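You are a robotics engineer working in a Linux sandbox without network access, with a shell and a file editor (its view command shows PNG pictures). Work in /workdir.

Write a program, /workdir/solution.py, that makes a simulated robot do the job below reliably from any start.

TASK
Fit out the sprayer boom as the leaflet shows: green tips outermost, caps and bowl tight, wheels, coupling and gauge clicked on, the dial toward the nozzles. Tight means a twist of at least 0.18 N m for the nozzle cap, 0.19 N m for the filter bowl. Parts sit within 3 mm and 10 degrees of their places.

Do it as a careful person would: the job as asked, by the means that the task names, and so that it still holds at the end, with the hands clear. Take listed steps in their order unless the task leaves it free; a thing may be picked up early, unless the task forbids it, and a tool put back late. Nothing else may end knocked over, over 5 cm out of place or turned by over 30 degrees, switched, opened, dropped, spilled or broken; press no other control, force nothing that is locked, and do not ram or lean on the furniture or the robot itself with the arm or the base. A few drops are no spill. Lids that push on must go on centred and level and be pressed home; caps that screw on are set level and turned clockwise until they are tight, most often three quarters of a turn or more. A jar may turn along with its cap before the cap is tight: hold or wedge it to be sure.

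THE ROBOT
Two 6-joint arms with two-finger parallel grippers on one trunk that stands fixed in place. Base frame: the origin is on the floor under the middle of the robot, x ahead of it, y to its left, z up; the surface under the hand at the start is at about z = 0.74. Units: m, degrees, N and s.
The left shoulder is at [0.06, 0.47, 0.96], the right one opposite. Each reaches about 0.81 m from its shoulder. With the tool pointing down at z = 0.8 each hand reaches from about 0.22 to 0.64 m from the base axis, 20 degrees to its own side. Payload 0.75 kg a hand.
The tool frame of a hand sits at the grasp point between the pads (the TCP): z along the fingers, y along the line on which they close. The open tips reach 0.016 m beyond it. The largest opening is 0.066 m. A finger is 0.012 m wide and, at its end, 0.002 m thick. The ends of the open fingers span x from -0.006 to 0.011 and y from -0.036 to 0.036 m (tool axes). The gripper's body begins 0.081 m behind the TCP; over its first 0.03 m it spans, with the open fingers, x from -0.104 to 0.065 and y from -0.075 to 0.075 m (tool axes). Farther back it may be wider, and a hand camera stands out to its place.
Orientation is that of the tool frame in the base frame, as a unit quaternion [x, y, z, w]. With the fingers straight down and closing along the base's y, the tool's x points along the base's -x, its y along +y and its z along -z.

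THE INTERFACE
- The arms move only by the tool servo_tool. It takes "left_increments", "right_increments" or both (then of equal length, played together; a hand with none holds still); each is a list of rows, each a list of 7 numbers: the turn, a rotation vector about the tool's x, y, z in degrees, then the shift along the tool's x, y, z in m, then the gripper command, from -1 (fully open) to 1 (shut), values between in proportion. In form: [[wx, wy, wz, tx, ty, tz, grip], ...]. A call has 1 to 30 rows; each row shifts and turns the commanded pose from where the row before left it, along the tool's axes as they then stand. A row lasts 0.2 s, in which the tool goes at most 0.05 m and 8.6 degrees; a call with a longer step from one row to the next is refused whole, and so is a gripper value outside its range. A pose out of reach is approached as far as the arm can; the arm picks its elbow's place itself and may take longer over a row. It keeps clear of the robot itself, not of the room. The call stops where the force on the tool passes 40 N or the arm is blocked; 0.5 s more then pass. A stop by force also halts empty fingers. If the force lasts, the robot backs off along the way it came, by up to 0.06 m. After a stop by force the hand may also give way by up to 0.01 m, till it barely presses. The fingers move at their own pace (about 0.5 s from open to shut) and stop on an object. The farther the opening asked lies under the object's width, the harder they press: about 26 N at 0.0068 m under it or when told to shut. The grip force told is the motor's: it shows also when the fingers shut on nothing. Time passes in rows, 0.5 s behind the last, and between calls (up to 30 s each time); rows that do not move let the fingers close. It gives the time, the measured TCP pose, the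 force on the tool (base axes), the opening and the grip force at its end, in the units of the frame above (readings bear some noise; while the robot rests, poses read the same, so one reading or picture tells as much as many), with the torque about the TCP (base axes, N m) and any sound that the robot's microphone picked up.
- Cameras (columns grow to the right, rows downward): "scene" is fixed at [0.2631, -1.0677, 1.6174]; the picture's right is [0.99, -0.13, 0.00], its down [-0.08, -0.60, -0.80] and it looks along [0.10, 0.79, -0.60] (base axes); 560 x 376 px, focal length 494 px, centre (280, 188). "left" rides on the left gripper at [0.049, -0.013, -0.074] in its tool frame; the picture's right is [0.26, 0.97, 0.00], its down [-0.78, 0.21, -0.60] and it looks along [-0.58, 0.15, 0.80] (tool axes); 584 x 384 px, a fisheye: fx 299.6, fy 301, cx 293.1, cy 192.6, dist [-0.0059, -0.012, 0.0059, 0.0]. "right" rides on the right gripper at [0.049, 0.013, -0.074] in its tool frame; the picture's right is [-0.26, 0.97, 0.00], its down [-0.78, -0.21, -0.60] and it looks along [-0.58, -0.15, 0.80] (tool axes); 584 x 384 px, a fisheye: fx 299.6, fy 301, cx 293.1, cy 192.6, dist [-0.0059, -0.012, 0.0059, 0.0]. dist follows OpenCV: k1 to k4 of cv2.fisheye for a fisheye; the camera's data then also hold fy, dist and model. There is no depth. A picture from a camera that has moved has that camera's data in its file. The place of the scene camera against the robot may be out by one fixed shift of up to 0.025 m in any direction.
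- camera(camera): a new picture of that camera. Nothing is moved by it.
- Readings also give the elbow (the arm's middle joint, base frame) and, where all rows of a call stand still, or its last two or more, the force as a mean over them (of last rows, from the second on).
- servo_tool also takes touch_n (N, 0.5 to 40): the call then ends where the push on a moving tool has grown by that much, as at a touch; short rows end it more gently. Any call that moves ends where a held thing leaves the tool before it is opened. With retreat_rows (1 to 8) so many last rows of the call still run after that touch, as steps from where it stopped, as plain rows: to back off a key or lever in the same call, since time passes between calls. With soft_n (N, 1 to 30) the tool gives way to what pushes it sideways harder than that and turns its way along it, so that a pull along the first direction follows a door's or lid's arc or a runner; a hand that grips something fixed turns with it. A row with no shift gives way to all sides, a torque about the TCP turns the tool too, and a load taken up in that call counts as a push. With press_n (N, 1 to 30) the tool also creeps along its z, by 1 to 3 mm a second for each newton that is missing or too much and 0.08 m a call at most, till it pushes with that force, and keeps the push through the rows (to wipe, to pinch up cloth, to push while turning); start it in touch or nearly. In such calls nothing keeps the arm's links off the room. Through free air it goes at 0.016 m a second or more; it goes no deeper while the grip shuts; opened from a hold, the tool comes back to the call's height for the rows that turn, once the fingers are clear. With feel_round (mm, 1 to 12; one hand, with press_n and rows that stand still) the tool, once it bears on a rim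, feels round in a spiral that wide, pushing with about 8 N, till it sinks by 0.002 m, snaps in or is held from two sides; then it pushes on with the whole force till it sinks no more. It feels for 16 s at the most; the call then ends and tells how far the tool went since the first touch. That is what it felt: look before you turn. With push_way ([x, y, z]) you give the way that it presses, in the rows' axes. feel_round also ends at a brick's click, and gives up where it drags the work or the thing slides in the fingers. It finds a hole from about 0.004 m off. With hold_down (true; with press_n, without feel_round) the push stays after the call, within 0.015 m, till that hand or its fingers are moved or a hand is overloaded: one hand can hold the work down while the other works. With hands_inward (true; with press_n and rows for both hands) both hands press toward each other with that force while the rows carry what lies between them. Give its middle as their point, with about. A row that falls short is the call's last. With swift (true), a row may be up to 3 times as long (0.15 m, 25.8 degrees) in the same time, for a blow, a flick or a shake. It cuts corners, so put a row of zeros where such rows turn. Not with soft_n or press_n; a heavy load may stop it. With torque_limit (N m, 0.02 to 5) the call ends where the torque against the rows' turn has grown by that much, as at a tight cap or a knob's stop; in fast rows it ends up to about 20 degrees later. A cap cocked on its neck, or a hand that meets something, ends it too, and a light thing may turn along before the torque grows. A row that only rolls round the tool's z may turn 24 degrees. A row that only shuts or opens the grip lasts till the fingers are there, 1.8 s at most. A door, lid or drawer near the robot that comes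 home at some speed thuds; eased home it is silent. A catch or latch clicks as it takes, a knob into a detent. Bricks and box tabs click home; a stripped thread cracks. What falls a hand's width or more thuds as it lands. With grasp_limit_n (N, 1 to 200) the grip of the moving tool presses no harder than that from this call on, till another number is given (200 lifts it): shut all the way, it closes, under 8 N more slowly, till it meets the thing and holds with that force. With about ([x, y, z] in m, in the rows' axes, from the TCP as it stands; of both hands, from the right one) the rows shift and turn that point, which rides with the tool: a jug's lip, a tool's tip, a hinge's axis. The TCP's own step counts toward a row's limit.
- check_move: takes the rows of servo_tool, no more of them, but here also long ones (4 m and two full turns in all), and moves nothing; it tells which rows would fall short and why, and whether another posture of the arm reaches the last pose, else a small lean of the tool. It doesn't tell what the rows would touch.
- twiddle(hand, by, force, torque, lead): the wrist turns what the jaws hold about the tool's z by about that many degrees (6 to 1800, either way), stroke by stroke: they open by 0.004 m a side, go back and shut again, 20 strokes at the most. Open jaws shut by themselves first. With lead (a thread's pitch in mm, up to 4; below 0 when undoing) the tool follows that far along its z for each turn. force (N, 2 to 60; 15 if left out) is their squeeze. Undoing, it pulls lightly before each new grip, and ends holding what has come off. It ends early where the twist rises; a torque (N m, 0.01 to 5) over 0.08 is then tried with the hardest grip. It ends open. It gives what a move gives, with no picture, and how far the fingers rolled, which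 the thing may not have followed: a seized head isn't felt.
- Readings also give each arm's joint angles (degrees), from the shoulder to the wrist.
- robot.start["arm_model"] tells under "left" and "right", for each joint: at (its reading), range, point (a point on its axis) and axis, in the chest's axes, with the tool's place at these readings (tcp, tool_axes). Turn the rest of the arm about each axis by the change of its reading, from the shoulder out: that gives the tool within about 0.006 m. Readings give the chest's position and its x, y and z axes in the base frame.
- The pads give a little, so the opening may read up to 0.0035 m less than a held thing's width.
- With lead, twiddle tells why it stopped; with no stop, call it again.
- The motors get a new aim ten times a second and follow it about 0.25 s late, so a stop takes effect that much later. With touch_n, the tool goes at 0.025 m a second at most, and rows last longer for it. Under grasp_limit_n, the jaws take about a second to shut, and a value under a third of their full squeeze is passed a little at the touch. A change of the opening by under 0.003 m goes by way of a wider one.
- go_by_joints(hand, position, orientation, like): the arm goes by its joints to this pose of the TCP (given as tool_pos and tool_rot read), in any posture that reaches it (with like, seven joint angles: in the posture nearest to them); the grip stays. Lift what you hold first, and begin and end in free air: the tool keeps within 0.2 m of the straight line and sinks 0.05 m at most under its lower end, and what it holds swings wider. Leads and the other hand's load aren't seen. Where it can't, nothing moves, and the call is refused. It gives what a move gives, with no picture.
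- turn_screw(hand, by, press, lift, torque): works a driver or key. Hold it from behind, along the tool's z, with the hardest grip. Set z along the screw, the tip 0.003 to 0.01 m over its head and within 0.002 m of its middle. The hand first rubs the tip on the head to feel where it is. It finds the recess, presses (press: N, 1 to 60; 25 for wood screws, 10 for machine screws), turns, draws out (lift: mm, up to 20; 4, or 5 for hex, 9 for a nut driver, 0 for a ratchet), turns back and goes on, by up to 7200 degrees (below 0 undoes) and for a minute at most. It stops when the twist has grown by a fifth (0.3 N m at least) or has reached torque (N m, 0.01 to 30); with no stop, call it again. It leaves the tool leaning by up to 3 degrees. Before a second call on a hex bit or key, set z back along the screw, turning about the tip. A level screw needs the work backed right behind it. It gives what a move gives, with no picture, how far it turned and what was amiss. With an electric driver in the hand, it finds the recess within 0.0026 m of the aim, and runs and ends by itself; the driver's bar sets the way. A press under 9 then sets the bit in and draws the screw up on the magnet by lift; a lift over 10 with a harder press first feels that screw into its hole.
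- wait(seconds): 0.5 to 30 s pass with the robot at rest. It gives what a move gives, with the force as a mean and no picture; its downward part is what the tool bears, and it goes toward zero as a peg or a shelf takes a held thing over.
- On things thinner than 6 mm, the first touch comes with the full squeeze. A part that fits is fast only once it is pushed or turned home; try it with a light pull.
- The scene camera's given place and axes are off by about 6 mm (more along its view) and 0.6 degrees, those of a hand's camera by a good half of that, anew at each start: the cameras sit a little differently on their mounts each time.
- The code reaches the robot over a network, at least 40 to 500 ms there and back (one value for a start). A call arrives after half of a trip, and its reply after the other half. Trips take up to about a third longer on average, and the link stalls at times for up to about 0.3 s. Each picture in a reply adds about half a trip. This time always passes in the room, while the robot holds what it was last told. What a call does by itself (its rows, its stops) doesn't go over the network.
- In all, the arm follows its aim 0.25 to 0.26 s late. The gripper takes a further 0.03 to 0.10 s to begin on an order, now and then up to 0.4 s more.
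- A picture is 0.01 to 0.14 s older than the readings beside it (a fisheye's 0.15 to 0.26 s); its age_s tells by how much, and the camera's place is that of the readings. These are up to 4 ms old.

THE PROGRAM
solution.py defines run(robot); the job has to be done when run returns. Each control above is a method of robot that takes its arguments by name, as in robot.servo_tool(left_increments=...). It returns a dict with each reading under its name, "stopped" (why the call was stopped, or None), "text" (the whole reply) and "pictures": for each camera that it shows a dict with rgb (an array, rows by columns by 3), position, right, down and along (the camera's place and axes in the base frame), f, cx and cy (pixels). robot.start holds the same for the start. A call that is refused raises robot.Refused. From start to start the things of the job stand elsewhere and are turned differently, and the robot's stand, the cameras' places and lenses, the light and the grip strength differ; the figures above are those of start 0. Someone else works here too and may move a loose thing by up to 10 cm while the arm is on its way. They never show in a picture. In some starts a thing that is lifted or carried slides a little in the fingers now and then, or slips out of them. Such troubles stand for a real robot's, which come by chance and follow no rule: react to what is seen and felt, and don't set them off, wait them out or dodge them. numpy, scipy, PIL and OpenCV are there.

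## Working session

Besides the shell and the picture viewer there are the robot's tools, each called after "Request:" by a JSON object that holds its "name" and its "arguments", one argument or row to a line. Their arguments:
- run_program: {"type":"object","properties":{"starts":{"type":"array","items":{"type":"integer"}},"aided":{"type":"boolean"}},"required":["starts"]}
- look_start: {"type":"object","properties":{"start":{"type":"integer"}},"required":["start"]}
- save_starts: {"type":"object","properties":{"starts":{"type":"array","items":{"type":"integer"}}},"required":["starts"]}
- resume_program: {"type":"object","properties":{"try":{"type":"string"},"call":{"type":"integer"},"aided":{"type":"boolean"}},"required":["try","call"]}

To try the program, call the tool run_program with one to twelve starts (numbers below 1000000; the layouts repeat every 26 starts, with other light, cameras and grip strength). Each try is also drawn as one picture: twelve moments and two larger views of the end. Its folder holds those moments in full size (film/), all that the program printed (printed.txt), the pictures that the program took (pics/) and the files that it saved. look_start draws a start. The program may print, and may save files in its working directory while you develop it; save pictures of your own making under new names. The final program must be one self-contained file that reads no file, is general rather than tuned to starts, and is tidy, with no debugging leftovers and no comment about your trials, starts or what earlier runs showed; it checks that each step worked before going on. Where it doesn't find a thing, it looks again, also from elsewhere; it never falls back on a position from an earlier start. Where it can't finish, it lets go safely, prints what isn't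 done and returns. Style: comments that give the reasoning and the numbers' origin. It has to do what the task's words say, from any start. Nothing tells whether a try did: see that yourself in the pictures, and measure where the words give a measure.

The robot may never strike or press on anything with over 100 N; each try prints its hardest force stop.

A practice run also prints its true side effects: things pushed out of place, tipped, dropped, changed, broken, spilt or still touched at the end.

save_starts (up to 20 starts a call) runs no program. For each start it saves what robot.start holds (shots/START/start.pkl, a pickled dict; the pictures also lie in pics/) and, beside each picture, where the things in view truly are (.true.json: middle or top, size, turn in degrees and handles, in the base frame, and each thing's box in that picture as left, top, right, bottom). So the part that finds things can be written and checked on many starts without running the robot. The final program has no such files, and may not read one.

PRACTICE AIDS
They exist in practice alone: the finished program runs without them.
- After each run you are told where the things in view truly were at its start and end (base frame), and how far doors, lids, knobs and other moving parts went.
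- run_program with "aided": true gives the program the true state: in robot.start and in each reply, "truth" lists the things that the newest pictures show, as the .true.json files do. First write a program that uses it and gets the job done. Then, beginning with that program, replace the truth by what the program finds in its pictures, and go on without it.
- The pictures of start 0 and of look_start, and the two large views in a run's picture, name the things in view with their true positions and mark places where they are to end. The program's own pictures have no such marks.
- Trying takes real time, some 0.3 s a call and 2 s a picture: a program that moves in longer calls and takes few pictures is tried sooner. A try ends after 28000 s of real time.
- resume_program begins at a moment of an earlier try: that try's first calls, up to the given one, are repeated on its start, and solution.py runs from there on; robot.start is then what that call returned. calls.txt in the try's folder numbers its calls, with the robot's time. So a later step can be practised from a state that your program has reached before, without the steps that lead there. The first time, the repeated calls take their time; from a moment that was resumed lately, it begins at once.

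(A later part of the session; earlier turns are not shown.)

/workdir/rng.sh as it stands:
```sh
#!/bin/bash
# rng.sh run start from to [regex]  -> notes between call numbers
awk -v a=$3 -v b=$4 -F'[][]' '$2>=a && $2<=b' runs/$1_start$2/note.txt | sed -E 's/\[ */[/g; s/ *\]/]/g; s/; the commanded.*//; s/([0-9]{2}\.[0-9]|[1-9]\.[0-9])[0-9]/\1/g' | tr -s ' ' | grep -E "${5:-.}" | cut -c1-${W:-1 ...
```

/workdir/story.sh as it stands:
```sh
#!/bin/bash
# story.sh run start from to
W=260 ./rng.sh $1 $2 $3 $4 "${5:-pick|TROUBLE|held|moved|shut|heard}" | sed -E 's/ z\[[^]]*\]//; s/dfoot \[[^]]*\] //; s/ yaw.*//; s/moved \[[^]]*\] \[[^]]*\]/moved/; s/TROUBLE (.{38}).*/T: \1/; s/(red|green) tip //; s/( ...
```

```bash
cd /workdir && cat src/60_bench.py; cat lib.py | head -120; cat exp/rec.py
```

```text
# ---------------------------------------------------------------- finding the loose things

def looks(rgb):
    """Colours as points whose distance tells how unlike they look; 1 and more is wholly unlike.

    A strong colour keeps its hue through shade and gloss, a grey has only its brightness.
    """
    rgb = np.minimum(rgb, 255)
    chroma = tone(rgb)[..., 1:]
    strength = norm(chroma)[..., None]
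    bright = 1.3 * (rgb.mean(-1, keepdims=True) / TABLE[0] - 1)
    return np.concatenate([bright / (1 + 4 * strength ** 2), chroma / np.hypot(strength, 0.7)], -1)


def unlike(a, b):
    return np.minimum(norm(a - b), 1)


class Glance:
    """A view, set against what it should show: the bare bench and a scene of known things."""

    DISC = np.array([p for p in grid(*[np.linspace(-1, 1, 21)] * 2) if norm(p) < 1])

    def __init__(self, view, scene):
        self.view, self.scene = view, scene
        self.depth, self.colour = view.render(scene)
        self.looks = looks(view.rgb)
        self.strange = unlike(self.looks, looks(self.colour))
        self.covered = np.zeros(self.depth.shape, np.uint8)

    def cover(self, shape, pose):
        """Marks what a known thing explains."""
        if self.view.shows(self.view.project(apply(pose, shape.centre)), -150):
            cv2.fillConvexPoly(self.covered, cv2.convexHull(np.int32(self.view.project(apply(pose, shape.points)))), 1)

    def blobs(self, hue):
        """The middle of each unexplained patch of a hue, or of dark; the largest first."""
        tint, saturation, value = cv2.split(cv2.cvtColor(self.view.rgb, cv2.COLOR_RGB2HSV))
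        if hue is None:
            mask, explained = (value < 0.58 * TABLE[0]) & (saturation < 0.4), np.isfinite(self.depth)
        else:
            mask = ((tint - hue[0]) % 360 < hue[1] - hue[0]) & (saturation > 0.22) & (value > 40)
            explained = abs(self.colour[..., 0] - self.colour[..., 2]) > 20
        explained = cv2.dilate(self.covered | explained, np.ones((11, 11)))
        mask = cv2.morphologyEx(np.uint8(mask & (explained == 0)), cv2.MORPH_OPEN, np.ones((3, 3)))
        _, _, stats, middles = cv2.connectedComponentsWithStats(mask)
        areas = stats[:, cv2.CC_STAT_AREA]
        return [middles[i] for i in np.argsort(-areas) if i > 0 and areas[i] > 20]

    def match(self, shape, pose, wander=0):
        """How well a thing would explain the picture, if shifted over the bench by up to some steps.

        Gives the area explained, that as a share of what it could explain, the share of it in sight, and the pose.
        """
        view, centre = self.view, apply(pose, shape.centre)
        middle, size = view.project(centre), 1.1 * view.focal[0] * shape.radius / norm(centre - view.eye)
        pixels = middle + size * self.DISC
        depth, colour = view.expect(pixels, [(shape, pose)])
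        inside = np.isfinite(depth)
        steps = 0.12 * size * grid(*[np.arange(-wander, wander + 1)] * 2)
        pixels, own = pixels[inside] + steps[:, None], looks(colour[inside])
        in_sight = (sample(np.minimum(self.depth, 9), pixels) > depth[inside]) & view.shows(pixels)
        gain = ((sample(self.strange, pixels) - unlike(sample(self.looks, pixels), own)) * in_sight).sum(1)
        best = gain.argmax()
        moved = shift(view.on_level(middle + steps[best], centre[2]) - centre) @ pose
        return (gain[best] * (0.11 * shape.radius) ** 2, gain[best] / (unlike(own, 0) @ in_sight[best] + 1),
                in_sight[best].sum() / max(1, inside.sum()), moved)


class Thing:
    """A loose thing, where it was last seen."""

    def __init__(self, kind, pose):
        self.kind, self.pose = kind, pose
        self.eyes, self.credit, self.merit, self.doubt = [], 0, 0, np.inf

    @property
    def centre(self):
        return apply(self.pose, self.kind.shape.centre)

    @property
    def solid(self):
        return self.kind.shape, self.pose

    @property
    def standing(self):
        return self.pose[2, 2] > 0.97

    @property
    def sure(self):
        """Seen at the same place from two directions, as no chance likeness would be."""
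        ways = unit(np.array(self.eyes) - self.centre)
        return self.credit > 1 and (ways @ ways.T).min() < np.cos(10 * DEG)

    def contains(self, point):
        point, corners = apply(inv(self.pose), point), self.kind.shape.points
        return ((point > corners.min(0) - 2 * MM) & (point < corners.max(0) + 2 * MM)).all(-1).any()

    def clashes(self, other):
        """Whether the two would fill the same room. Parts may stand in the racks' holes."""
        if self.kind.grips or other.kind.grips:
            return self.contains(other.centre) or other.contains(self.centre)
        return self.contains(0.8 * apply(other.pose, other.kind.shape.points) + 0.2 * other.centre)

    def seen(self, view, fit):
        self.eyes.append(view.eye)
        self.credit, self.merit = min(self.credit + 1, 4), max(self.merit, fit.merit)
        doubt = norm(view.eye - self.centre) / (fit.in_sight * fit.share) ** 2
        if doubt < self.doubt:
            self.pose, self.doubt = fit.pose, doubt


class Bench:
    """What lies about on the bench."""

    KINDS = RACK, BLOCK, STRAINER, GREEN_TIP, RED_TIP, CAP, SCREEN, BOWL, WHEEL, GAUGE, COUPLING
    XS, YS = (-0.23, 0.32), (-0.6, 0.6)     # its top round the boom, as far back as a hand gets
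    SIGHT = 0.55                            # beyond this a tip is under 11 px across
    GROUNDS = 0, 10 * MM, RACK.height, BLOCK.height
    NEARBY = np.array([EX, -EX, EY, -EY]) * 2 * MM

    def __init__(self, boom):
        self.boom, self.things, self.fitted = boom, [], {}     # fitted: the part on each seat
        self.leaflet, self.leaflet_edges = [], 0
        self.letdowns = []      # hand poses at which a grasp came to nothing

    def holds(self, points, margin=0.0):
        x, y, _ = apply(inv(self.boom.pose), points).T
        return (x > self.XS[0] + margin) & (x < self.XS[1] - margin) & (y > self.YS[0] + margin) & (y < self.YS[1] - margin)

    def ground(self, point):
        """The height of what a thing at this point stands on."""
        for thing in self.things:
            if not thing.kind.grips and thing.contains([*point[:2], TABLE_Z]):
                return TABLE_Z + thing.kind.height
        return TABLE_Z + 10 * MM * self.boom.near(point, 0)

    def fixtures(self):
        return [(BOOM, self.boom.pose), *self.leaflet, *(thing.solid for thing in self.fitted.values())]

    def loose(self, but=None):
        return [thing.solid for thing in self.things if thing is not but]

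    def find_leaflet(self, view, fingers):
        others, (x, y) = [fingers, *self.fixtures()], self.boom.pose[:2, 3]
        pose = likeliest(LEAFLET, view, others, x + np.arange(0.12, 0.33, 0.01), y + np.arange(-0.3, 0.3, 0.015),
                         np.arange(-20, 21, 5) * DEG)
        fit = Fit([(view, others)], LEAFLET, pose, spread(0.5 * DEG, 0.5 * DEG, 4 * DEG, 12 * MM, 12 * MM, 2 * MM), (12, 6, 3))
        if fit.share > 0.5 and fit.count > max(35, self.leaflet_edges):
            self.leaflet, self.leaflet_edges = [(LEAFLET, fit.pose)], fit.count

    def balance(self, view, fingers):
        """Scales the view's colours so that the bench is TABLE."""
        pixels = grid(np.arange(6, 584, 12.0), np.arange(6, 384, 12.0))
        pixels = pixels[view.shows(pixels) & self.holds(view.on_level(pixels, TABLE_Z))]
        bare = np.isinf(view.expect(pixels, [fingers, *self.fixtures(), *self.loose()])[0])
        if bare.sum() > 10:
            view.rgb = view.rgb * np.float32(TABLE / np.median(sample(view.rgb, pixels[bare]), 0))

    def glance(self, view, fingers):
        self.balance(view, fingers)
        return Glance(view, [fingers, *self.fixtures()])

    def weigh(self, kind, pose, glance, but=None, reaches=(5, 3)):
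        """Fits a resting thing to a glance; the fit also tells how well the picture bears it out."""
        tilt = 0.5 * DEG if abs(pose[2, 2]) > 0.99 else 5 * DEG
        belief = spread(tilt, tilt, 20 * DEG, 10 * MM, 10 * MM, 1.2 * MM)
        fit = Fit([(glance.view, glance.scene + self.loose(but))], kind.shape, pose, belief, reaches)
        fit.area, fit.likeness, fit.in_sight, _ = glance.match(kind.shape, fit.pose)
        # Things that are there give about 0.6 of their edges and 0.5 of their colours.
        fit.good = fit.share > 0.35 and fit.share + fit.likeness > 0.75 and fit.in_sight > 0.4
        fit.kind, fit.merit = kind, fit.area * fit.share
        return fit

    def guesses(self, glance, pixel, kinds, lying):
        """Area explained, kind and pose of the likeliest things, standing or also lying, round a pixel."""
        found = []
        for kind in kinds:
            for rest, height in itertools.product(kind.rests if lying else kind.rests[:1], self.GROUNDS):
                ground = TABLE_Z + height
                place = glance.view.on_level(pixel, ground + apply(rest, kind.shape.centre)[2])
                under = [self.ground(place + step) for step in self.NEARBY] if kind.grips else [TABLE_Z]
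                if np.isclose(ground, under).any():
                    matches = [glance.match(kind.shape, upright(*place[:2], yaw, ground) @ rest, 4)
                               for yaw in kind.yaws(rest, 22 * DEG)]
                    found += [(area, kind, pose) for area, likeness, _, pose
                              in sorted(matches, key=lambda match: -match[0])[:2] if likeness > 0.15]
        found.sort(key=lambda guess: -guess[0])
        return [guess for guess in found[:8] if guess[0] > 0.6 * found[0][0]]

    def examine(self, thing, aslant, close):
        """Tells from two glances how a thing rests, and places it by the close one; forgets it if it is gone.

        From one side alone, a lying part can have the outline of a standing one.
        """
        verdicts = []
        for _, kind, pose in self.guesses(aslant, aslant.view.project(thing.centre), [thing.kind], True):
            first = self.weigh(kind, pose, aslant, thing)
            second = max((self.weigh(kind, start, close, thing, (8, 5, 3)) for start in
                          (first.pose, close.match(kind.shape, first.pose, round(60 * MM / kind.shape.radius))[3])),
                         key=lambda fit: fit.share + fit.likeness)
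            note('      guess', round(np.arccos(first.pose[2, 2]) / DEG), round((first.pose[2, 3] - TABLE_Z) / MM), [(round(f.area * 1e6), round(f.share, 2), round(f.likeness, 2)) for f in (first, second)], (second.pose - first.pose)[:3, 3] / MM, round(norm(rotvec(second.pose @ inv(first.pose))) / DEG))  #D
            if second.good or first.good and second.share > (0.25 if second.likeness > 0.1 else 0.33):
                apart = norm(apply(first.pose, kind.shape.centre) - apply(second.pose, kind.shape.centre))
                bent = angle_between(first.pose[:3, 2], second.pose[:3, 2])
                likely = 1 + 0.08 * (pose[2, 2] > 0.99) - (apart / (25 * MM)) ** 2 - (bent / (45 * DEG)) ** 2
                verdicts.append(((first.area + second.area) * (first.share + second.share) ** 0.3 * likely, second))
        if verdicts:
            fit = max(verdicts, key=lambda verdict: verdict[0])[1]
            spin = rotvec(inv(thing.pose) @ fit.pose)[2]    # of the turns that look alike, keep the nearest
            fit.pose, thing.doubt = fit.pose @ frame(yaw_matrix(wrap(spin, thing.kind.period or 1e-6) - spin)), np.inf
            thing.seen(close.view, fit)
        else:
            self.things.remove(thing)

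    def seated(self, seat, glances, play):
        """The pose at which some glances show a part on its seat, or None. play: how far it may be off the axis."""
        shape, home = seat.kind.shape, seat.pose(self.boom.pose)
        poses = [raised(home, height) @ frame(yaw_matrix(yaw))
                 for height in np.arange(0, seat.depth + 3 * MM, 3 * MM) for yaw in seat.kind.yaws(home, 15 * DEG)]
        best = 0, None
        for pose in sorted(poses, key=lambda pose: -sum(glance.match(shape, pose)[0] for glance in glances))[:4]:
            fit = Fit([(glance.view, glance.scene + self.loose()) for glance in glances], shape, pose,
                      spread(*[play / (25 * MM)] * 2, 9 * DEG, play, play, 4 * MM), (10, 5, 3))
            area, likeness = np.mean([glance.match(shape, fit.pose)[:2] for glance in glances], 0)
            note('      seated', round(fit.share, 2), round(likeness, 2), round(area * 1e6), (inv(home) @ fit.pose)[:3, 3] / MM, rotvec(inv(home) @ fit.pose) / DEG)  #D
            if fit.share > 0.27 and fit.share + likeness > 0.6 and area * fit.share > best[0]:
                best = area * fit.share, fit.pose
        return best[1]

    def notice(self, glance, lost=(), but=None):
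        """Confirms or doubts the known things that a glance should show, and adds new ones.

        If some kinds are lost, it looks only for those, and also for ones that have fallen over.
        """
        view = glance.view
        for thing in self.things:
            pixel, distance = view.project(thing.centre), norm(thing.centre - view.eye)
            if thing is not but and distance < self.SIGHT and view.shows(pixel):
                _, likeness, in_sight, pose = glance.match(*thing.solid, 3)
                fit = self.weigh(thing.kind, pose, glance, thing) if likeness > 0.15 else None
                if fit and fit.good:
                    thing.seen(view, fit)
                elif (likeness < 0.15 and glance.match(*thing.solid)[2] > 0.8
                      and view.expect(pixel[None], self.loose(thing))[0][0] > distance):
                    thing.credit -= 1
            if thing.kind.grips or not lost:
                glance.cover(*thing.solid)
        things = sorted((thing for thing in self.things if thing.credit > 0), key=lambda thing: thing is not but)
        self.things = [thing for i, thing in enumerate(things)      # two guesses may have closed in on one thing
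                       if all(norm(other.centre - thing.centre) > 6 * MM for other in things[:i])]
        kinds = lost or self.KINDS
        for hue in dict.fromkeys(kind.hue for kind in kinds):
            for pixel in glance.blobs(hue):
                place = view.on_level(pixel, TABLE_Z + 30 * MM)
                column, row = pixel.round().astype(int)
                if (self.holds(place) and not glance.covered[row, column]
                        and norm(place - view.eye) < min(self.SIGHT, glance.depth[row, column] + 15 * MM)):
                    guesses = self.guesses(glance, pixel, [kind for kind in kinds if kind.hue == hue], bool(lost))
                    fits = [fit for _, kind, pose in guesses for fit in [self.weigh(kind, pose, glance)] if fit.good]
                    if fits:
                        self._add(max(fits, key=lambda fit: fit.merit), glance)

    def _add(self, fit, glance):
        """Two things cannot share a place: the one that explains more of a picture stays."""
        new = Thing(fit.kind, fit.pose)
        new.seen(glance.view, fit)
        rivals = [old for old in self.things if old.clashes(new)]
        if self.holds(new.centre) and all(old.merit < new.merit and not (old.sure and old.kind is new.kind) for old in rivals):
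            self.things = [old for old in self.things if old not in rivals] + [new]
            glance.cover(*new.solid)
import glob,pickle,json,sys,os,time
for f in sorted(glob.glob('/workdir/src/*.py')): exec(compile(open(f).read(),f,'exec'))
np.set_printoptions(suppress=True,linewidth=200,precision=2)
def load(path):
    start,LOG=pickle.load(open(path+'/log.pkl','rb')); return start,LOG
def pic(entry):
    p=list(entry[2]['pictures'].values())[0]; return dict(p,rgb=cv2.imdecode(p['rgb'],1))
def save(name,rgb): cv2.imwrite('/workdir/v/'+name,np.clip(np.asarray(rgb),0,255).astype(np.uint8)[:,:,::-1])
def montage(ims,cols):
    ims=list(ims)+[0*ims[0]]*(-len(ims)%cols)
    return np.vstack([np.hstack(ims[i:i+cols]) for i in range(0,len(ims),cols)])
class Fake:
    def __init__(s,start): s.start=start
def sub(f,a,b):
    s=open(f).read(); assert s.count(a)==1,(f,a,s.count(a)); open(f,'w').write(s.replace(a,b))
class Replay:
    def __init__(s,start): s.start=start
    def camera(s,camera): return {'text':'','pictures':{camera:s.next}}
def replay_views(path):
    start,LOG=load(path); rb=Replay(start); A={h:Arm(rb,h) for h in('left','right')}; out=[]
    for e in LOG:
        if e[0]=='servo_tool':
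            for a in A.values(): a.reply=e[2]; a.tool=a._tool_in(e[2])
        if e[0]=='camera':
            a=A[e[1]['camera']]; rb.next=pic(e); out.append((a,a.look()))
    for a in A.values(): a.reply=start
    return list(A.values()),out
def calibrated(s):
    arms,V=replay_views(f'runs/007_start{s}'); B=Boom(arms); B.pose,c=pickle.load(open(f'runs/007_start{s}/cal.pkl','rb'))
    for a,(e,m) in zip(arms,c): a.error,a.mount=e,m
    return arms,B,[(a,a.placed(v)) for a,v in V[:22]]
def truth(s):
    T={}
    for f in glob.glob(f'/workdir/shots/{s%26}/pics/*.true.json'):
        for t in json.load(open(f))['things']: T[t['name'],tuple(t['centre'])]=t
    return list(T.values())
NAMES={'nozzle strainer':'strainer','green spray tip':'green tip','red spray tip':'red tip','nozzle cap':'cap','pressure gauge':'gauge','hose coupling':'coupling','gauge block':'block'}
def note(*a): pass
def calls(path):
    start,LOG=load(path); out={};n=0
    for e in LOG:
        if e[0]=='x': out.setdefault(('x',n),[]).append(e); continue
        n+=1; out[n]=e
    return out
def sheet(path,ns,cols=3,name='a.png',scale=1):
    C=calls(path); ims=[]
    for n in ns:
        while C[n][0]!='camera': n-=1
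        p=pic(C[n]); im=cv2.resize(p['rgb'],None,fx=scale,fy=scale,interpolation=cv2.INTER_AREA if scale<1 else cv2.INTER_CUBIC)
        cv2.putText(im,str(n),(5,20),0,.6,(255,0,255),2); ims.append(im)
    save(name,montage(ims,cols))
def recal(path):
    arms,V=replay_views(path); B=Boom(arms); C=calls(path); ns=[n for n in C if isinstance(n,int) and C[n][0]=='camera']
    if not os.path.exists(path+'/cal.pkl'):
        for a in arms:
            mine=[v for b,v in V if b is a][:8]; a.find_mount(mine[:3])
            for v in mine: B.sight(a,v)
        pickle.dump((B.pose,[(a.error,a.mount) for a in arms]),open(path+'/cal.pkl','wb'))
    B.pose,c=pickle.load(open(path+'/cal.pkl','rb'))
    for a,(e,m) in zip(arms,c): a.error,a.mount=e,m
    return arms,B,{n:(a,a.placed(v)) for n,(a,v) in zip(ns,V)}
def overlay(v,solids,scale=1.5):
    im=cv2.resize(np.clip(v.rgb,0,255).astype(np.uint8),None,fx=scale,fy=scale,interpolation=cv2.INTER_CUBIC)
    for sh,po in solids:
        P=apply(po,sh.edges(apply(inv(po),v.eye))[0]); px=v.project(P); k=v.shows(px); P,px=P[k],px[k]
        if len(P):
            for p in px[v.expect(px,[(sh,po)])[0]>norm(P-v.eye)-.5*MM]: im[int((p[1]+.5)*scale),int((p[0]+.5)*scale)]=(0,255,0)
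    return im
def kept(path,name):
    C=calls(path); out=[]
    for k in C:
        if isinstance(k,tuple):
            for e in C[k]:
                if e[2][0][0]==name:
                    n=k[1]; cands=[m for m in range(n,n-8,-1) if m in C and C[m][0]=='camera']
                    m=cands[1] if (len(C[k])>1 and e is C[k][0]) else cands[0]
                    out.append((m,View(pic(C[m]),e[1]),e[2][0][1]))
    return out
def crop(v,solids,c,r,size=260,label=''):
    "upright zoom round point c (r = width in m) with the visible model edges as dots"
    mid=v.project(c); k=size/(300*r/norm(c-v.eye))
    im=cv2.warpAffine(np.clip(v.rgb,0,255).astype(np.uint8),np.array([[-k,0,size/2+k*mid[0]],[0,-k,size/2+k*mid[1]]]),(size,size),flags=cv2.INTER_CUBIC)
    for i,(sh,po) in enumerate(solids):
        P=apply(po,sh.edges(apply(inv(po),v.eye))[0]); px=v.project(P); ok=v.shows(px); P,px=P[ok],px[ok]
        if len(P):
            for p in px[v.expect(px,solids)[0]>norm(P-v.eye)-.5*MM]: cv2.circle(im,tuple(np.round(size/2-k*(p-mid)).astype(int).tolist()),1,[(0,255,0),(0,255,255)][i>0],-1)
    cv2.putText(im,label,(3,14),0,.5,(255,0,255),1); return im
def held_cases(path):
    "each Hold.look of a run: call, kind, view, arm, width, prior and fitted pose in the hand, true tilt, boom"
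    arms,B,V=recal(path); C=calls(path); K={k.name:k for k in Bench.KINDS}; out=[]
    vec=lambda tag,b: np.array([float(x) for x in re.search(tag+r' \[([^]]*)\]',b).group(1).split()])
    for b in open(path+'/note.txt'):
        if ' held ' in b and 'dfoot' in b:
            n=int(b[1:b.index(']')]); e=C['x',n][0]; arm,v=V[n]; v=v.moved(e[1]); hand=e[1]@inv(arm.mount); new=inv(hand)@e[2][0][1]
            old=frame(rot(vec('drot',b)*DEG).T@new[:3,:3],new[:3,3]-vec('dfoot',b)*MM); t=re.search(r'tilt (\d+)',b)
            out.append((n,K[e[2][0][0]],v,arm,float(re.search(r' w ([\d.]+)',b).group(1))*MM,old,new,int(t.group(1)) if t else -1,B))
    return out
import pickle, time, traceback
LOG=[]
np.set_printoptions(suppress=True,linewidth=220,precision=2)
OUT=open('note.txt','w')
def note(*a): print('[%d]'%sum(1 for x in LOG if x[0]!='x'),*[str(round(x,2) if isinstance(x,float) else x).replace('np.float64','').replace('np.float32','') for x in a],file=OUT,flush=True)
class Rec:
    def __init__(s,robot): s._r=robot; s.start=robot.start; s.Refused=robot.Refused
    def __getattr__(s,n):
        def f(**k):
            r=getattr(s._r,n)(**k); c=dict(r)
            c['pictures']={c_:dict(p,rgb=cv2.imencode('.jpg',np.asarray(p['rgb']),[1,97,cv2.IMWRITE_JPEG_SAMPLING_FACTOR,cv2.IMWRITE_JPEG_SAMPLING_FACTOR_444])[1]) for c_,p in r.get('pictures',{}).items()}
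            LOG.append((n,k,c))
            ex=[l for l in r['text'].split('\n') if not l.startswith(('left_','right_','chest','time_s','taken','stops so far','left joints allow','right joints allow'))]
            if ex: note('   !',' | '.join(ex)[:330])
            return r
        return f
main=run
def run(robot):
    t=time.time()
    try: main(Rec(robot))
    except Exception: note(traceback.format_exc()); print(traceback.format_exc()[-500:])
    finally:
        note('real',round(time.time()-t),'cpu',round(time.process_time())); pickle.dump((robot.start,LOG),open('log.pkl','wb'))
def keep(view,thing): LOG.append(('x',view.pose,[(thing.kind.name,thing.pose)],view.angles))
def true(p):
    T=[e for e in LOG if e[0]=='camera'][-1][2].get('truth')
    if not T: return ''
    t=min(T,key=lambda t:norm(t['centre']-p))
    return 'TRUE %s z%s tilt %d yaw %d'%(np.round((t['centre']-p)/MM,1),np.round((np.array(t['foot_top_z'])-TABLE_Z)/MM),t['tilt'],t['yaw']) if norm(t['centre']-p)<.03 else 'TRUE none'
```

```bash
cd /workdir && ./story.sh 015 53 0 700 | cut -c1-230 | head -70
```

```text
[36] pick [0.49 -0.08 0.76] right rescue 2.0 pitch 28 lean 28 open 16.7
[40] moved tilt 0 TRUE [3.7 6.4 -0.2] tilt 0
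[40] pick [0.5 -0.08 0.76] right rescue 2.2 pitch 28 lean 28 open 16.7
[44] moved tilt 0 TRUE [3.8 6.3 -0.2] tilt 0
[50] shut 10.6 33.1 pinch [-0.34 -0.54 -3.2]
[52] held 0.47 w 10.6 pinch [-0.9 -0.1 -3.3] drot [0.32 -0.64 -0.1] TRUE [3.8 6.7 0.4] tilt 0
[55] held 0.59 w 10.6 pinch [-1.0 -0.23 -2.5] drot [-0.39 -0.9 -1.1] TRUE [4.1 3.9 -0.1] tilt 0
[60] pick strainer [0.33 0.24 0.75] left direct 0.9 pitch 6 lean 6 open 29.0
[66] moved tilt 0 TRUE [1. 6.5 0.3] tilt 0
[71] shut 19.5 32.9 pinch [0.22 0.46 -4.5]
[73] held 0.4 w 19.5 pinch [0.06 -0.08 -3.7] drot [-1.7 -0.3 0.12] TRUE [0.7 7.1 1.9] tilt 1
[75] held 0.45 w 19.5 pinch [0.39 -0.04 -3.7] drot [0.7 0.3 -0.0] TRUE [2.1 7.2 2.1] tilt 2
[85] pick strainer [0.33 -0.04 0.75] right direct 1.0 pitch 12 lean 12 open 29.0
[90] moved tilt 0 TRUE [3.8 4.4 -0.5] tilt 0
[96] shut 19.8 32.5 pinch [1.1 0.06 -2.6]
[98] held 0.48 w 19.8 pinch [0.26 -0.3 -2.7] drot [-0.57 -0.5 -0.2] TRUE [3.2 3.6 0.1] tilt 1
[100] held 0.54 w 19.8 pinch [0.9 0.03 -4.0] drot [0.02 -0.0 -0.0] TRUE [2.6 5. -0.6] tilt 1
[120] pick strainer [0.62 0.12 0.75] left relay 0 3.3 pitch 24 lean 24 open 29.0
[124] moved tilt 1 TRUE [1. 8.6 1.4] tilt 0
[132] shut 19.5 32.8 pinch [0.87 -0.03 -4.2]
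[134] held 0.56 w 19.5 pinch [0.35 0.04 -4.7] drot [-0.9 -0.3 0.4] TRUE [0.3 7.5 2.] tilt 1
[136] held 0.56 w 19.5 pinch [0.62 0.05 -4.9] drot [0.0 0.0 -0.] TRUE [1.2 4.5 1.] tilt 0
[142] pick strainer [0.32 0.01 0.75] right direct 0.9 pitch 6 lean 6 open 29.0
[148] moved tilt 0 TRUE [2.4 4.6 -0.1] tilt 0
[151] shut 19.5 33.4 pinch [0.47 -0.89 -2.8]
[153] held 0.42 w 19.5 pinch [-0.07 -0.4 -2.9] drot [0.26 -0.7 0.0] TRUE [1.9 5.6 -0.1] tilt 1
[155] held 0.42 w 19.5 pinch [-0.23 -0.6 -1.8] drot [-1.1 1.5 -2.8] TRUE [3.1 4.8 3.1] tilt 1
[165] pick strainer [0.49 0.4 0.75] left relay 0 2.6 pitch 0 lean 0 open 29.0
[170] moved tilt 0 TRUE [-0.8 5.6 0.4] tilt 0
[174] shut 19.5 32.9 pinch [-1.3 -0.14 -5.3]
[176] held 0.42 w 19.5 pinch [-2.0 -0.11 -4.3] drot [0.69 -0.3 -0.0] TRUE [-1.5 5.7 2.] tilt 1
[178] held 0.39 w 19.5 pinch [-1.9 -0.05 -4.4] drot [0.36 -0.2 0.0] TRUE [1.1 4.4 1.9] tilt 1
[184] pick strainer [0.32 0.01 0.75] right direct 0.9 pitch 6 lean 6 open 29.0
[190] moved tilt 0 TRUE [1.6 5.1 0.2] tilt 0
[193] shut 19.5 33.1 pinch [0.55 -0.81 -4.1]
[195] held 0.43 w 19.5 pinch [0.31 -0.41 -4.0] drot [0.5 -0.5 -0.0] TRUE [2.4 4.2 0.5] tilt 0
[197] held 0.44 w 19.5 pinch [0.47 -0.33 -4.4] drot [0.1 0.4 -0.0] TRUE [4.6 5.2 1.7] tilt 1
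[207] pick [0.35 -0.18 0.75] right direct 1.0 pitch 24 lean 24 open 19.8
[212] moved tilt 0 TRUE [5. 4.7 0.1] tilt 0
[215] shut 10.6 32.6 pinch [-0.1 1.0 -4.7]
[217] held 0.43 w 10.6 pinch [-0.15 -0.23 -4.7] drot [0.6 -1. -0.2] TRUE [3.8 4.6 -0.6] tilt 1
[219] held 0.27 w 10.6 pinch [0.46 -0.37 -5.2] drot [0.3 1.2 -0.4] TRUE [1.3 5.8 -0.2] tilt 2
[227] pick [0.42 0.13 0.75] left direct 0.6 pitch 18 lean 18 open 19.8
[233] moved tilt 107 TRUE [2. 6.4 1.3] tilt 107
[233] pick [0.41 0.13 0.75] left rescue 11.0 pitch 106 lean 9 open 25.0
[237] moved tilt 108 TRUE [1.4 4.4 1.1] tilt 107
[237] pick [0.41 0.13 0.75] left relay 107 8.7 pitch 97 lean 11 open 19.8
[241] moved tilt 106 TRUE [0.9 4.8 1.6] tilt 107
[244] shut 10.6 33.0 pinch [-0.66 -1.0 0.09]
[246] held 0.4 w 10.6 pinch [-2.2 -0.18 -1.3] drot [-0.01 1.1 -0.12] TRUE [-0.4 4.9 0.8] tilt 107
[248] held 0.38 w 10.6 pinch [-2.1 -0.11 -1.6] drot [0.04 -0.1 -0.3] TRUE [2.5 4.7 -0.2] tilt 109
[255] pick [0.32 0.01 0.75] right relay 39 5.0 pitch 76 lean 31 open 19.8
[262] moved tilt 106 TRUE [2. 5.1 1.3] tilt 107
[265] shut 18.5 33.0 pinch [1.9 0.12 -3.6]
[265] T: the is not in the hand as it s
[268] pick [0.6 -0.03 0.75] right direct 5.3 pitch 36 lean 36 open 19.8
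[273] moved tilt 0 TRUE [2.8 7.5 0.1] tilt 0
[278] shut 10.6 32.8 pinch [-1.3 0.83 -3.2]
[280] held 0.45 w 10.6 pinch [-0.32 -0.12 -2.6] drot [-0.0 -0.3 -0.0] TRUE [2.3 8. 0.8] tilt 0
[284] held 0.45 w 10.2 pinch [0.05 -0.04 -3.2] drot [0.3 0.0 0.2] TRUE [3. 5.8 -0.1] tilt 0
[292] pick [0.32 0. 0.75] right relay 107 7.4 pitch 111 lean 5 open 19.8
[296] moved tilt 107 TRUE [2.9 2.4 0.4] tilt 107
[299] shut 9.9 32.8 pinch [2.0 0.18 -2.8]
[301] held 0.74 w 9.6 pinch [4.8 -0.34 -5.7] drot [-2.8 -1.0 -8.5] TRUE [3.1 3.3 -0.4] tilt 105
[304] held 0.73 w 9.6 pinch [5.0 -0.31 -6.0] drot [-0.46 0.1 -0.7] TRUE [2.3 5.4 0.8] tilt 106
[309] pick [0.32 0.01 0.75] right relay 39 5.0 pitch 76 lean 31 open 19.8
[314] moved tilt 106 TRUE [4.6 4.1 0.5] tilt 107
[317] shut 10.9 32.5 pinch [1.2 -0.12 -2.2]
[319] held 0.08 w 10.6 pinch [0.16 0.29 -2.5] drot [0.0 -0.4 0.5] TRUE [-0.4 6.3 5.9] tilt 114
[319] T: the picture does not show how the red 
```

```bash
cd /workdir && ./story.sh 015 53 318 520 | cut -c1-230 | head -50; echo; W=200 ./rng.sh 015 53 255 266
```

```text
[319] held 0.08 w 10.6 pinch [0.16 0.29 -2.5] drot [0.0 -0.4 0.5] TRUE [-0.4 6.3 5.9] tilt 114
[319] T: the picture does not show how the red 
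[321] held 0.1 w 10.6 pinch [-0.05 0.37 -2.2] drot [0.05 0.7 0.2] TRUE [-1.7 3.4 8.8] tilt 113
[329] pick [0.3 0.02 0.75] right relay 39 4.9 pitch 76 lean 30 open 19.8
[333] moved tilt 106 TRUE [2.9 1.9 2.7] tilt 107
[333] pick [0.29 0.02 0.75] right relay 39 6.0 pitch 76 lean 31 open 19.8
[337] moved tilt 107 TRUE [4.4 1.8 0.8] tilt 107
[340] shut 18.5 33.6 pinch [1.9 -1.0 -1.8]
[340] T: the is not in the hand as it s
[343] pick [0.29 0.02 0.75] left relay 107 7.5 pitch 104 lean 4 open 19.8
[349] moved tilt 108 TRUE [2.6 5. 1.6] tilt 107
[355] shut 10.6 32.7 pinch [1.0 0.3 -2.3]
[357] held 0.76 w 10.6 pinch [1.1 0.01 -3.3] drot [-0.26 -0.4 -1.2] TRUE [1.9 4.6 1.4] tilt 107
[359] held 0.76 w 10.6 pinch [1.1 -0.01 -3.3] drot [0.04 -0.0 0.1] TRUE [2. 5.5 2.3] tilt 107
[364] pick [0.3 0.05 0.75] right relay 39 5.0 pitch 76 lean 31 open 19.8
[370] moved tilt 107 TRUE [3.4 1.6 1.9] tilt 107
[373] shut 18.5 32.9 pinch [1.8 0.8 -2.6]
[373] T: the is not in the hand as it s
[376] pick [0.3 0.05 0.75] left relay 107 7.6 pitch 111 lean 4 open 19.8
[382] moved tilt 108 TRUE [1.8 4.4 1.1] tilt 107
[388] shut 10.6 32.9 pinch [1.6 -0.65 -3.2]
[390] held 0.77 w 10.6 pinch [2.4 0.04 -4.6] drot [0.5 -1.1 1.8] TRUE [2.2 5.3 -0.6] tilt 106
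[392] held 0.77 w 10.6 pinch [2.4 0.03 -4.7] drot [-0.1 -0.42 -0.0] TRUE [1.4 4.5 -0.7] tilt 106
[399] pick [0.3 0.07 0.75] right relay 39 5.0 pitch 76 lean 31 open 19.8
[405] moved tilt 107 TRUE [3.3 1.4 0.6] tilt 107
[408] ! heard: thud
[408] shut 0.0 26.3 pinch [1.0 0.35 -2.3]
[408] T: the is not in the hand as it s
[411] pick [0.3 0.07 0.75] left relay 39 6.0 pitch 90 lean 17 open 19.8
[417] moved tilt 107 TRUE none
[417] TROUBLE the is no longer where it was
[448] TROUBLE no is to be seen
[448] pick [0.62 0.04 0.75] left relay 0 5.7 pitch 42 lean 42 open 19.8
[453] moved tilt 0 TRUE [2.4 7.2 0.7] tilt 0
[462] shut 10.6 32.6 pinch [-1.5 -0.94 -5.4]
[464] held 0.47 w 10.6 pinch [-3.6 -0.18 -3.2] drot [-4.4 -10. -3.3] TRUE [1.9 7.8 0.6] tilt 10
[467] held 0.53 w 10.6 pinch [-3.6 -0.03 -3.0] drot [-0.01 -1.0 -0.1] TRUE [2.5 4.1 -1.] tilt 1
[473] pick [0.32 0.01 0.75] right direct 0.2 pitch 6 lean 6 open 19.8
[479] moved tilt 0 TRUE [2.7 5.1 -0.1] tilt 0
[482] shut 10.6 32.7 pinch [-0.29 0.69 -5.0]
[484] held 0.39 w 10.6 pinch [-1.2 -0.32 -5.4] drot [0.4 -0.52 0.2] TRUE [2.3 4.7 0.4] tilt 1
[486] held 0.37 w 10.6 pinch [-0.17 0.03 -6.4] drot [-0.9 3.5 0.2] TRUE [5.7 5.8 0.2] tilt 1
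[495] pick cap [0.29 0.14 0.75] left direct 0.5 pitch 6 lean 6 open 39.0
[500] moved tilt 0 TRUE [1.6 4.8 -0.7] tilt 0
[505] shut 29.0 33.5 pinch [0.69 1.1 -4.5]
[507] held 0.58 w 29.0 pinch [-0.45 -0.03 -3.8] drot [0.1 -1.0 1.6] TRUE [1.2 4.5 0.8] tilt 0
[509] held 0.57 w 29.0 pinch [-0.03 -0.11 -4.2] drot [-1.0 0.7 -0.4] TRUE [1.5 5.9 1.2] tilt 2

[255] pick red tip [0.32 0.01 0.75] right relay 39 5.0 pitch 76 lean 31 open 19.8
[262] boom 0.53 533 [-0.01 -2.2 -1.4] [-0.03 -0.17 0.07]
[262] guess 107 11 [(205, (0.61), (0.83)), (255, (0.48), (0.87))] [0.44 -0.61 -1.6] 1
[262] guess 111 12 [(202, (0.65), (0.84)), (255, (0.48), (0.87))] [0.47 -1.0 -2.1] 5
[262] guess 35 2 [(158, (0.28), (0.56)), (183, (0.2), (0.67))] [-0.87 -5.0 -2.3] 4
[262] guess 45 4 [(141, (0.21), (0.48)), (195, (0.34), (0.71))] [-0.04 -5.2 -0.] 3
[262] guess 0 0 [(150, (0.22), (0.51)), (130, (0.23), (0.43))] [-4.1 2.2 -0.7] 1
[262] guess 180 22 [(148, (0.28), (0.5)), (212, (0.52), (0.71))] [-2.4 -4.2 -0.09] 4
[262] moved [2.8 -2.2 -2.] [-0.09 1. 0.3] tilt 106 TRUE [2. 5.1 1.3] z[-6. 23.] tilt 107 yaw -145
[263] settle [-0.3 -0.31 0.23] [-1.5 -4.7 1.6]
[264] settle [-1.7 -0.13 0.42] [-2.9 -5.7 3.5]
[265] shut 18.5 33.0 pinch [1.9 0.12 -3.6]
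[265] TROUBLE the red tip is not in the hand as it should be
```

```bash
cd /workdir && cat src/20_models.py | head -50; cat src/30_vision.py
```

```text
# ---------------------------------------------------------------- the things
# Sizes are in mm, measured on the parts. Colours are those of a top face in a
# picture scaled so that the bench is TABLE.

TABLE, PLATE, WHITE, STEEL = (185, 185, 185), (85, 90, 100), (240, 240, 240), (290, 290, 290)
BLACK, HOLE, FINGER, BRASS, BORE = (28, 28, 29), (4, 4, 4), (42, 42, 42), (225, 180, 85), (90, 55, 15)

TABLE_Z = 0.74
PIXEL_CENTRE = 0.5      # the given centre counts from a pixel's corner

# The boom's frame: on the bench under the plate's middle, x from the nozzles
# toward the feed pipe, y toward the coupling.
PLATE_HALF = (78.5, 194.5)
NOZZLE_X, FEED_X, VALVE_X = -37, 47, 6
NOZZLE_YS, VALVE_YS = (150, 50, -50, -150), (100, -100)
FILTER_Y, SOCKET_Y, PLUG_Y = 42, -32, 165


def about(middle, half):
    return middle - half, middle + half


def boom_shape(spacing):
    pipe_z = 32.2
    pieces = box(about(0, PLATE_HALF[0]), about(0, PLATE_HALF[1]), (0, 10), PLATE)
    pieces += box((-76.3, -63.7), about(0, 42.2), (9, 10.3), WHITE)
    for x, y in [(NOZZLE_X, y) for y in (-125, -26, 26, 125)] + [(FEED_X, 122), (FEED_X, -72)]:
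        pieces += box(about(x, 14.8), about(y, 6.8), (10, 44), WHITE)
    for y in NOZZLE_YS:
        pieces += box(about(NOZZLE_X, 12.6), about(y, 11.6), (18.5, 46), BLACK)
        pieces += lathe([BLACK, (10.4, 46), (10.4, 73.4), (7.6, 73.4), HOLE, (7.6, 47), (0, 47)], (NOZZLE_X, y, 0))
    for y in VALVE_YS:
        pieces += lathe([BLACK, (0, 7.4), (11.4, 7.4), (11.4, 15.8), (9.5, 15.8), STEEL, (9.5, 179.3), BLACK,
                         (11.4, 179.3), (11.4, 187.5), (0, 187.5)], (NOZZLE_X, 0, pipe_z), np.sign(y) * EY)
        pieces += lathe([BLACK, (8.5, NOZZLE_X), (8.5, FEED_X)], (0, y, pipe_z), EX)
        pieces += box(about(VALVE_X, 12.4), about(y, 11.5), (19.2, 49.2), BLACK)
        pieces += lathe([BRASS, (8.8, 49.2), (8.8, 56.9), (3.7, 56.9), (3.7, 68.7), (2.7, 69.7), (0, 69.7)],
                        (VALVE_X, y, 0))
    pieces += lathe([BLACK, (0, -111.7), (9.3, -111.7), (9.3, PLUG_Y)], (FEED_X, 0, pipe_z), EY)
    pieces += lathe([BLACK, (22.7, 10), (22.7, 47.2), (17.5, 47.2), (17.5, 59.4), (15.5, 59.4), HOLE, (15.5, 52),
                     (10.4, 52), (10.4, 60.4), BLACK, (0, 60.4)], (FEED_X, FILTER_Y, 0))
    pieces += lathe([BRASS, (12.2, 10), (12.2, 48), (13.1, 48), (13.1, 49.8), (10.9, 51.4), (10.9, 66.2),
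                     (9.9, 67.2), (6.2, 67.2), BORE, (6.2, 50), (0, 50)], (FEED_X, SOCKET_Y, 0))
    pieces += lathe([BRASS, (12.6, 10), (12.6, 51), (6.8, 51), (6.8, 70.4), (5.3, 71.9), (0, 71.9)],
                    (FEED_X, PLUG_Y, 0))
    return Shape(pieces, spacing)


def leaflet_shape():
    """An A3 sheet that leans back by 30 degrees, with the two dark drawings of its last row."""
# ---------------------------------------------------------------- seeing

def tone(rgb):
    """Log brightness and two log colour ratios.

    Differences of these do not change with exposure or colour cast. The
    ratios weigh more, since shade and gloss change mostly the brightness.
    """
    mix = np.array([[1 / 3, 1.0, 0.5], [1 / 3, -1.0, 0.5], [1 / 3, 0.0, -1.0]], np.float32)
    return np.log(np.asarray(rgb, np.float32) + 12) @ mix


def sample(image, pixels):
    flat = np.asarray(pixels, np.float32).reshape(-1, 2)
    padded = np.pad(flat, ((0, 1024 - len(flat) % 1024), (0, 0))).reshape(-1, 1024, 2)
    values = cv2.remap(image, padded, None, cv2.INTER_LINEAR, borderMode=cv2.BORDER_REPLICATE)
    return values.reshape(-1, *image.shape[2:])[:len(flat)].reshape(pixels.shape[:-1] + image.shape[2:])


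class View:
    """A hand camera's fisheye picture and the pose from which it was taken."""

    def __init__(self, picture, pose, angles=None):
        self.rgb = cv2.GaussianBlur(np.asarray(picture["rgb"], np.float32), (0, 0), 0.6)
        self.focal = np.array([picture["f"], picture["fy"]])
        self.middle = np.array([picture["cx"], picture["cy"]]) - PIXEL_CENTRE
        self.bend = [*picture["dist"][::-1], 1.0]
        self.pose, self.angles = pose, angles

    @property
    def eye(self):
        return self.pose[:3, 3]

    def moved(self, pose):
        other = copy.copy(self)
        other.pose = pose
        return other

    def project(self, points):
        p = (points - self.eye) @ self.pose[:3, :3]
        off = np.hypot(p[..., 0], p[..., 1]) + 1e-12
        angle = np.arctan2(off, p[..., 2])
        scale = angle * np.polyval(self.bend, angle ** 2) / off
        return p[..., :2] * scale[..., None] * self.focal + self.middle

    def rays(self, pixels):
        p = (pixels - self.middle) / self.focal
        angle = bent = norm(p)
        for _ in range(3):
            angle = bent / np.polyval(self.bend, angle ** 2)
        rays = np.concatenate([unit(p) * np.sin(angle)[..., None], np.cos(angle)[..., None]], -1)
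        return rays @ self.pose[:3, :3].T

    def on_level(self, pixels, z):
        """Where the pixels' rays come down to a height."""
        rays = self.rays(pixels)
        return self.eye + rays * (z - self.eye[2]) / np.minimum(rays[..., 2:], -1e-3)

    def shows(self, pixels, margin=3):
        """Inside the frame, and inside the lens's image circle of 318 px."""
        size = np.array(self.rgb.shape[1::-1])
        inside = ((pixels > margin) & (pixels < size - 1 - margin)).all(-1)
        return inside & (norm(pixels - self.middle) < 318 - margin)

    def expect(self, pixels, scene):
        """Depth and colour that the scene, a list of (shape, pose), gives these pixels."""
        rays = self.rays(pixels)
        depth, colour = np.full(len(rays), np.inf), np.tile(np.array(TABLE, float), (len(rays), 1))
        for shape, pose in scene:
            to_centre = apply(pose, shape.centre) - self.eye
            near = np.flatnonzero(norm(np.cross(rays, to_centre)) < shape.radius)
            if len(near):
                d, c = shape.cast(apply(inv(pose), self.eye), rays[near] @ pose[:3, :3])
                nearer = d < depth[near]
                depth[near[nearer]], colour[near[nearer]] = d[nearer], c[nearer]
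        return depth, colour

    def render(self, scene, step=4):
        """Coarse pictures of the scene's depth and colour."""
        rows, columns = (np.arange(step / 2 - 0.5, n, step) for n in self.rgb.shape[:2])
        return [cv2.resize(np.float32(values).reshape(len(rows), len(columns), -1), self.rgb.shape[1::-1],
                           interpolation=cv2.INTER_NEAREST) for values in self.expect(grid(rows, columns)[:, ::-1], scene)]


class Edges:
    """A shape's visible edges in one view, each with the steps of colour found across it."""

    CHOICES = 3

    def __init__(self, view, shape, pose, others, reach):
        points, tangents = shape.edges(apply(inv(pose), view.eye))
        world = apply(pose, points)
        pixels = view.project(world)
        run = view.project(apply(pose, points + 1e-4 * tangents)) - pixels
        normals = unit(run[:, ::-1] * [1, -1])
        scene = [(shape, pose), *others]
        keep = np.flatnonzero(view.shows(pixels))
        keep = keep[view.expect(pixels[keep], scene)[0] > norm(world[keep] - view.eye) - 0.5 * MM]
        before, after = (view.expect(pixels[keep] + s * normals[keep], scene)[1] for s in (-0.4, 0.4))
        step = tone(after) - tone(before)
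        clear = norm(step) > 0.25
        keep, step, paint = keep[clear], step[clear], unit(after - before)[clear]
        self.view, self.index, self.points, self.normals = view, keep, points[keep], normals[keep]

        offsets = np.arange(-reach - 2, reach + 3)
        lines = pixels[keep, None] + offsets[:, None] * self.normals[:, None]
        aside = unit(run[keep])[:, None]
        colours = sum(sample(view.rgb, lines + s * aside) for s in (-1, 0, 1)) / 3
        slope = np.einsum("nkc,nc->nk", colours[:, 2:] - colours[:, :-2], paint)
        low, peak, high = slope[:, :-2], slope[:, 1:-1], slope[:, 2:]
        seen = tone(colours[:, 4:]) - tone(colours[:, :-4])
        along = np.maximum(np.einsum("nkc,nc->nk", seen, unit(step)), 0)
        # A step counts by how much of the expected one it has, and how well its hue agrees.
        score = np.clip(1.8 * along / norm(step)[:, None] - 0.25, 0, 1) * (along / (norm(seen) + 1e-6)) ** 3
        score *= (peak > low) & (peak >= high) & (peak > 4) & view.shows(lines[:, 2:-2], 2)
        place = offsets[2:-2] + 0.5 * (high - low) / np.maximum(2 * peak - low - high, 1e-6)
        best = np.argsort(-score * (1 - 0.3 * abs(offsets[2:-2]) / reach), 1)[:, :self.CHOICES]
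        self.score = np.take_along_axis(score, best, 1)
        self.found = (np.clip(np.take_along_axis(place, best, 1), -99, 99)
                      + (pixels[keep] * self.normals).sum(1)[:, None])

    def across(self, world):
        return (self.view.project(world) * self.normals).sum(-1)

    def match(self, pose, centre, blur):
        """Each edge's miss in pixels, its weight, and its change with a turn and shift of the pose."""
        world = apply(pose, self.points)
        here = self.across(world)
        gradient = ((self.across(world + 1e-5 * np.eye(3)[:, None]) - here) / 1e-5).T
        miss = self.found - here[:, None]
        weight = self.score * np.exp(-0.5 * (miss / blur) ** 2)
        total = weight.sum(1) + 1e-12
        return (weight * miss).sum(1) / total, total / (total + 0.15), np.c_[np.cross(world - centre, gradient), gradient]


class Fit:
    """The pose at which a shape's edges lie best on those of some views.

    belief is the information on the starting pose: a turn about the pivot (a
    point of the shape, else its centre), then a shift, in the room's axes. share
    is the part of the edges in sight that were found, count their number.
    """

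    EDGE_NOISE = 1.5    # px; more than the scatter, since neighbours err alike

    def __init__(self, views, shape, pose, belief, reaches, pivot=None):
        start, self.pose, pivot = pose, pose, shape.centre if pivot is None else pivot
        for reach in reaches:
            edges = [Edges(view, shape, self.pose, others, reach) for view, others in views]
            for blur in np.geomspace(0.6 * reach, max(0.8, 0.15 * reach), 7):
                centre = apply(self.pose, pivot)
                miss, weight, slope = map(np.concatenate, zip(*(e.match(self.pose, centre, blur) for e in edges)))
                weighted = slope.T * weight / max(blur, self.EDGE_NOISE) ** 2
                moved = np.r_[rotvec(self.pose @ inv(start)), centre - apply(start, pivot)]
                self.information = weighted @ slope
                change = np.linalg.solve(self.information + belief, weighted @ miss - belief @ moved)
                self.pose = shift(change[3:]) @ turn_about(centre, rot(change[:3])) @ self.pose
        self.count = weight.sum()
        self.share = self.count / (len(weight) + 5)
        self.edges = edges  #D
```

```bash
cd /workdir && for s in 39 56 57 64 42 69 70 37 65 90 41; do echo "== $s: $(grep -c . runs/015_start$s/note.txt) $(tail -1 runs/015_start$s/note.txt)"; grep -E "TROUBLE|thud|pop" runs/015_start$s/note.txt | cut -c1-110; done
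```

```text
== 39: 889 [849] real 2422 cpu 251
[58] TROUBLE the right arm was stopped on its way
== 56: 1132 [1052] real 3140 cpu 453
[205] TROUBLE the strainer at -150 mm along the boom does not go on
[305] TROUBLE the red tip is not in the hand as it should be
[313] TROUBLE the red tip is no longer where it was
== 57: 1053 [1001] real 2998 cpu 434
[255] TROUBLE the green tip is not in the hand as it should be
[880]    ! heard: pop
[920]    ! heard: pop
[933]    ! heard: pop
== 64: 1025 [993] real 3113 cpu 442
[307] TROUBLE the left hand has met something
[311] TROUBLE in tidy_up the left hand has met something
[317] TROUBLE in tidy_up the left hand has met something
[321] TROUBLE in tidy_up the left hand has met something
== 42: 910 [917] real 2373 cpu 238
[121] TROUBLE the strainer is no longer where it was
== 69: 857 [822] real 2430 cpu 243
[740] TROUBLE the coupling is no longer where it was
== 70: 1055 [983] real 3184 cpu 466
[167] TROUBLE the green tip is no longer where it was
[244] TROUBLE the picture does not show how the red tip is held
[257] TROUBLE the red tip is no longer where it was
[270] TROUBLE the red tip is not in the hand as it should be
[283] TROUBLE the picture does not show how the red tip is held
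[363] TROUBLE the green tip is no longer where it was
== 37: 1013 [978] real 3035 cpu 455
[74] TROUBLE the strainer is no longer where it was
[123] TROUBLE the strainer is not in the hand as it should be
[481] TROUBLE the cap is no longer where it was
== 65: 915 [889] real 2597 cpu 291
[68] TROUBLE the left hand has met something
[98] TROUBLE the strainer is no longer where it was
[342] TROUBLE the cap is no longer where it was
== 90: 1048 [999] real 3159 cpu 348
[96] TROUBLE the strainer is no longer where it was
== 41: 990 [971] real 2729 cpu 226
[188] TROUBLE the green tip is not in the hand as it should be
```

```bash
cd /workdir && echo 39; W=250 ./rng.sh 015 39 50 60 | grep -v guess; echo 64; W=200 ./rng.sh 015 64 290 335 | grep -vE "guess|boom|slid"
```

```text
39
[50] settle [0.54 -0.6 0.49] [3.1 4.1 -1.7]
[51] settle [0.47 -0.31 -0.03] [1.6 1.8 0.9]
[52] settle [0.36 -1.1 -0.99] [-1.9 -1.9 1.4]
[53] shut 10.5 29.1 pinch [1.9 0.71 -3.1]
[55] boom 0.54 328 [-0.14 0.16 -0.13] [0.03 -0.06 -0.06]
[55] slid? 0.53 0.52 1.0
[55] held 0.53 w 10.5 pinch [2.5 -0.13 -3.0] dfoot [0.77 -3.4 0.29] drot [7.4 0.5 -0.8] TRUE [-0.3 4.1 0.7] z[34. 58.] tilt 7 yaw 71
[57] boom 0.59 409 [-0.11 0.08 0.66] [-0.31 0.07 -0.09]
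[57] slid? 0.41 0.37 0.97
[57] held 0.41 w 10.5 pinch [2.8 -0.11 -1.2] dfoot [0.4 -0.16 1.8] drot [1.1 0.06 5.6] TRUE [0.4 4.6 -0.2] z[23. 46.] tilt 1 yaw 49
[58] ! stopped in row 6 (right hand): the held thing left the tool
[58] TROUBLE the right arm was stopped on its way
64
[293] moved [-7.5 -3.5 10.5] [-38.1 100.6 0.21] tilt 108 TRUE [-3.1 3.8 1.1] z[-8. 25.] tilt 107 yaw -91
[293] pick green tip [0.59 0.01 0.75] left rescue 16.3 pitch 119 lean 32 open 24.2
[297] moved [-0.14 0.37 0.11] [1.8 -2.3 2.7] tilt 105 TRUE [-2.9 2.8 0.4] z[-8. 25.] tilt 107 yaw -91
[298] settle [0.49 -0.06 1.4] [-7.1 5.2 2.1]
[299] settle [-8.0 -9.7 -10.5] [-6.8 4.8 10.2]
[300] settle [0.49 -0.49 0.27] [-5.9 4.6 7.2]
[301] shut 13.7 32.8 pinch [1.3 1.2 -1.7]
[305] settle [-1.8 -0.45 -5.1] [-4. 4. 8.3]
[306] settle [-1.9 -0.05 -4.9] [4.4 -0.5 14.3]
[307] TROUBLE the left hand has met something
[309] settle [-3.8 0.28 -4.5] [-5.3 3.3 5.7]
[310] settle [-3.7 0.45 -4.3] [3.3 -2.1 11.5]
[311] TROUBLE in tidy_up the left hand has met something
[313] settle [-1.5 -0.01 -5.8] [-5. 3.3 4.]
[314] settle [-2.2 1.0 -5.7] [-2.5 2.3 5.9]
[315] settle [-2.9 1.5 -5.4] [-1.4 2.7 8.1]
[316] settle [-2.9 0.69 -5.2] [1.7 0. 10.]
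[317] TROUBLE in tidy_up the left hand has met something
[319] settle [-1.9 -0.65 -5.2] [-5.1 3.6 4.1]
[320] settle [-1.9 -0.5 -5.0] [1.5 1.2 9.]
[321] TROUBLE in tidy_up the left hand has met something
[327] search left [0.47 0.12] 0.09 [2, 1, 0, 0, 0, 4, 1, 1, 2, 1, 1]
[329] search left [0.47 0.12] 0.07 [np.int64(2), np.int64(1), np.int64(0), np.int64(0), np.int64(0), np.int64(4), np.int64(1), np.int64(1), np.int64(2), np.int64(1), np.int64(1)]
[332] search left [0.47 0.24] 0.05 [2, 1, 0, 1, 0, 4, 1, 1, 2, 1, 1]
[332] pick green tip [0.38 0.14 0.75] left rescue 11.0 pitch 100 lean 8 open 28.3
```

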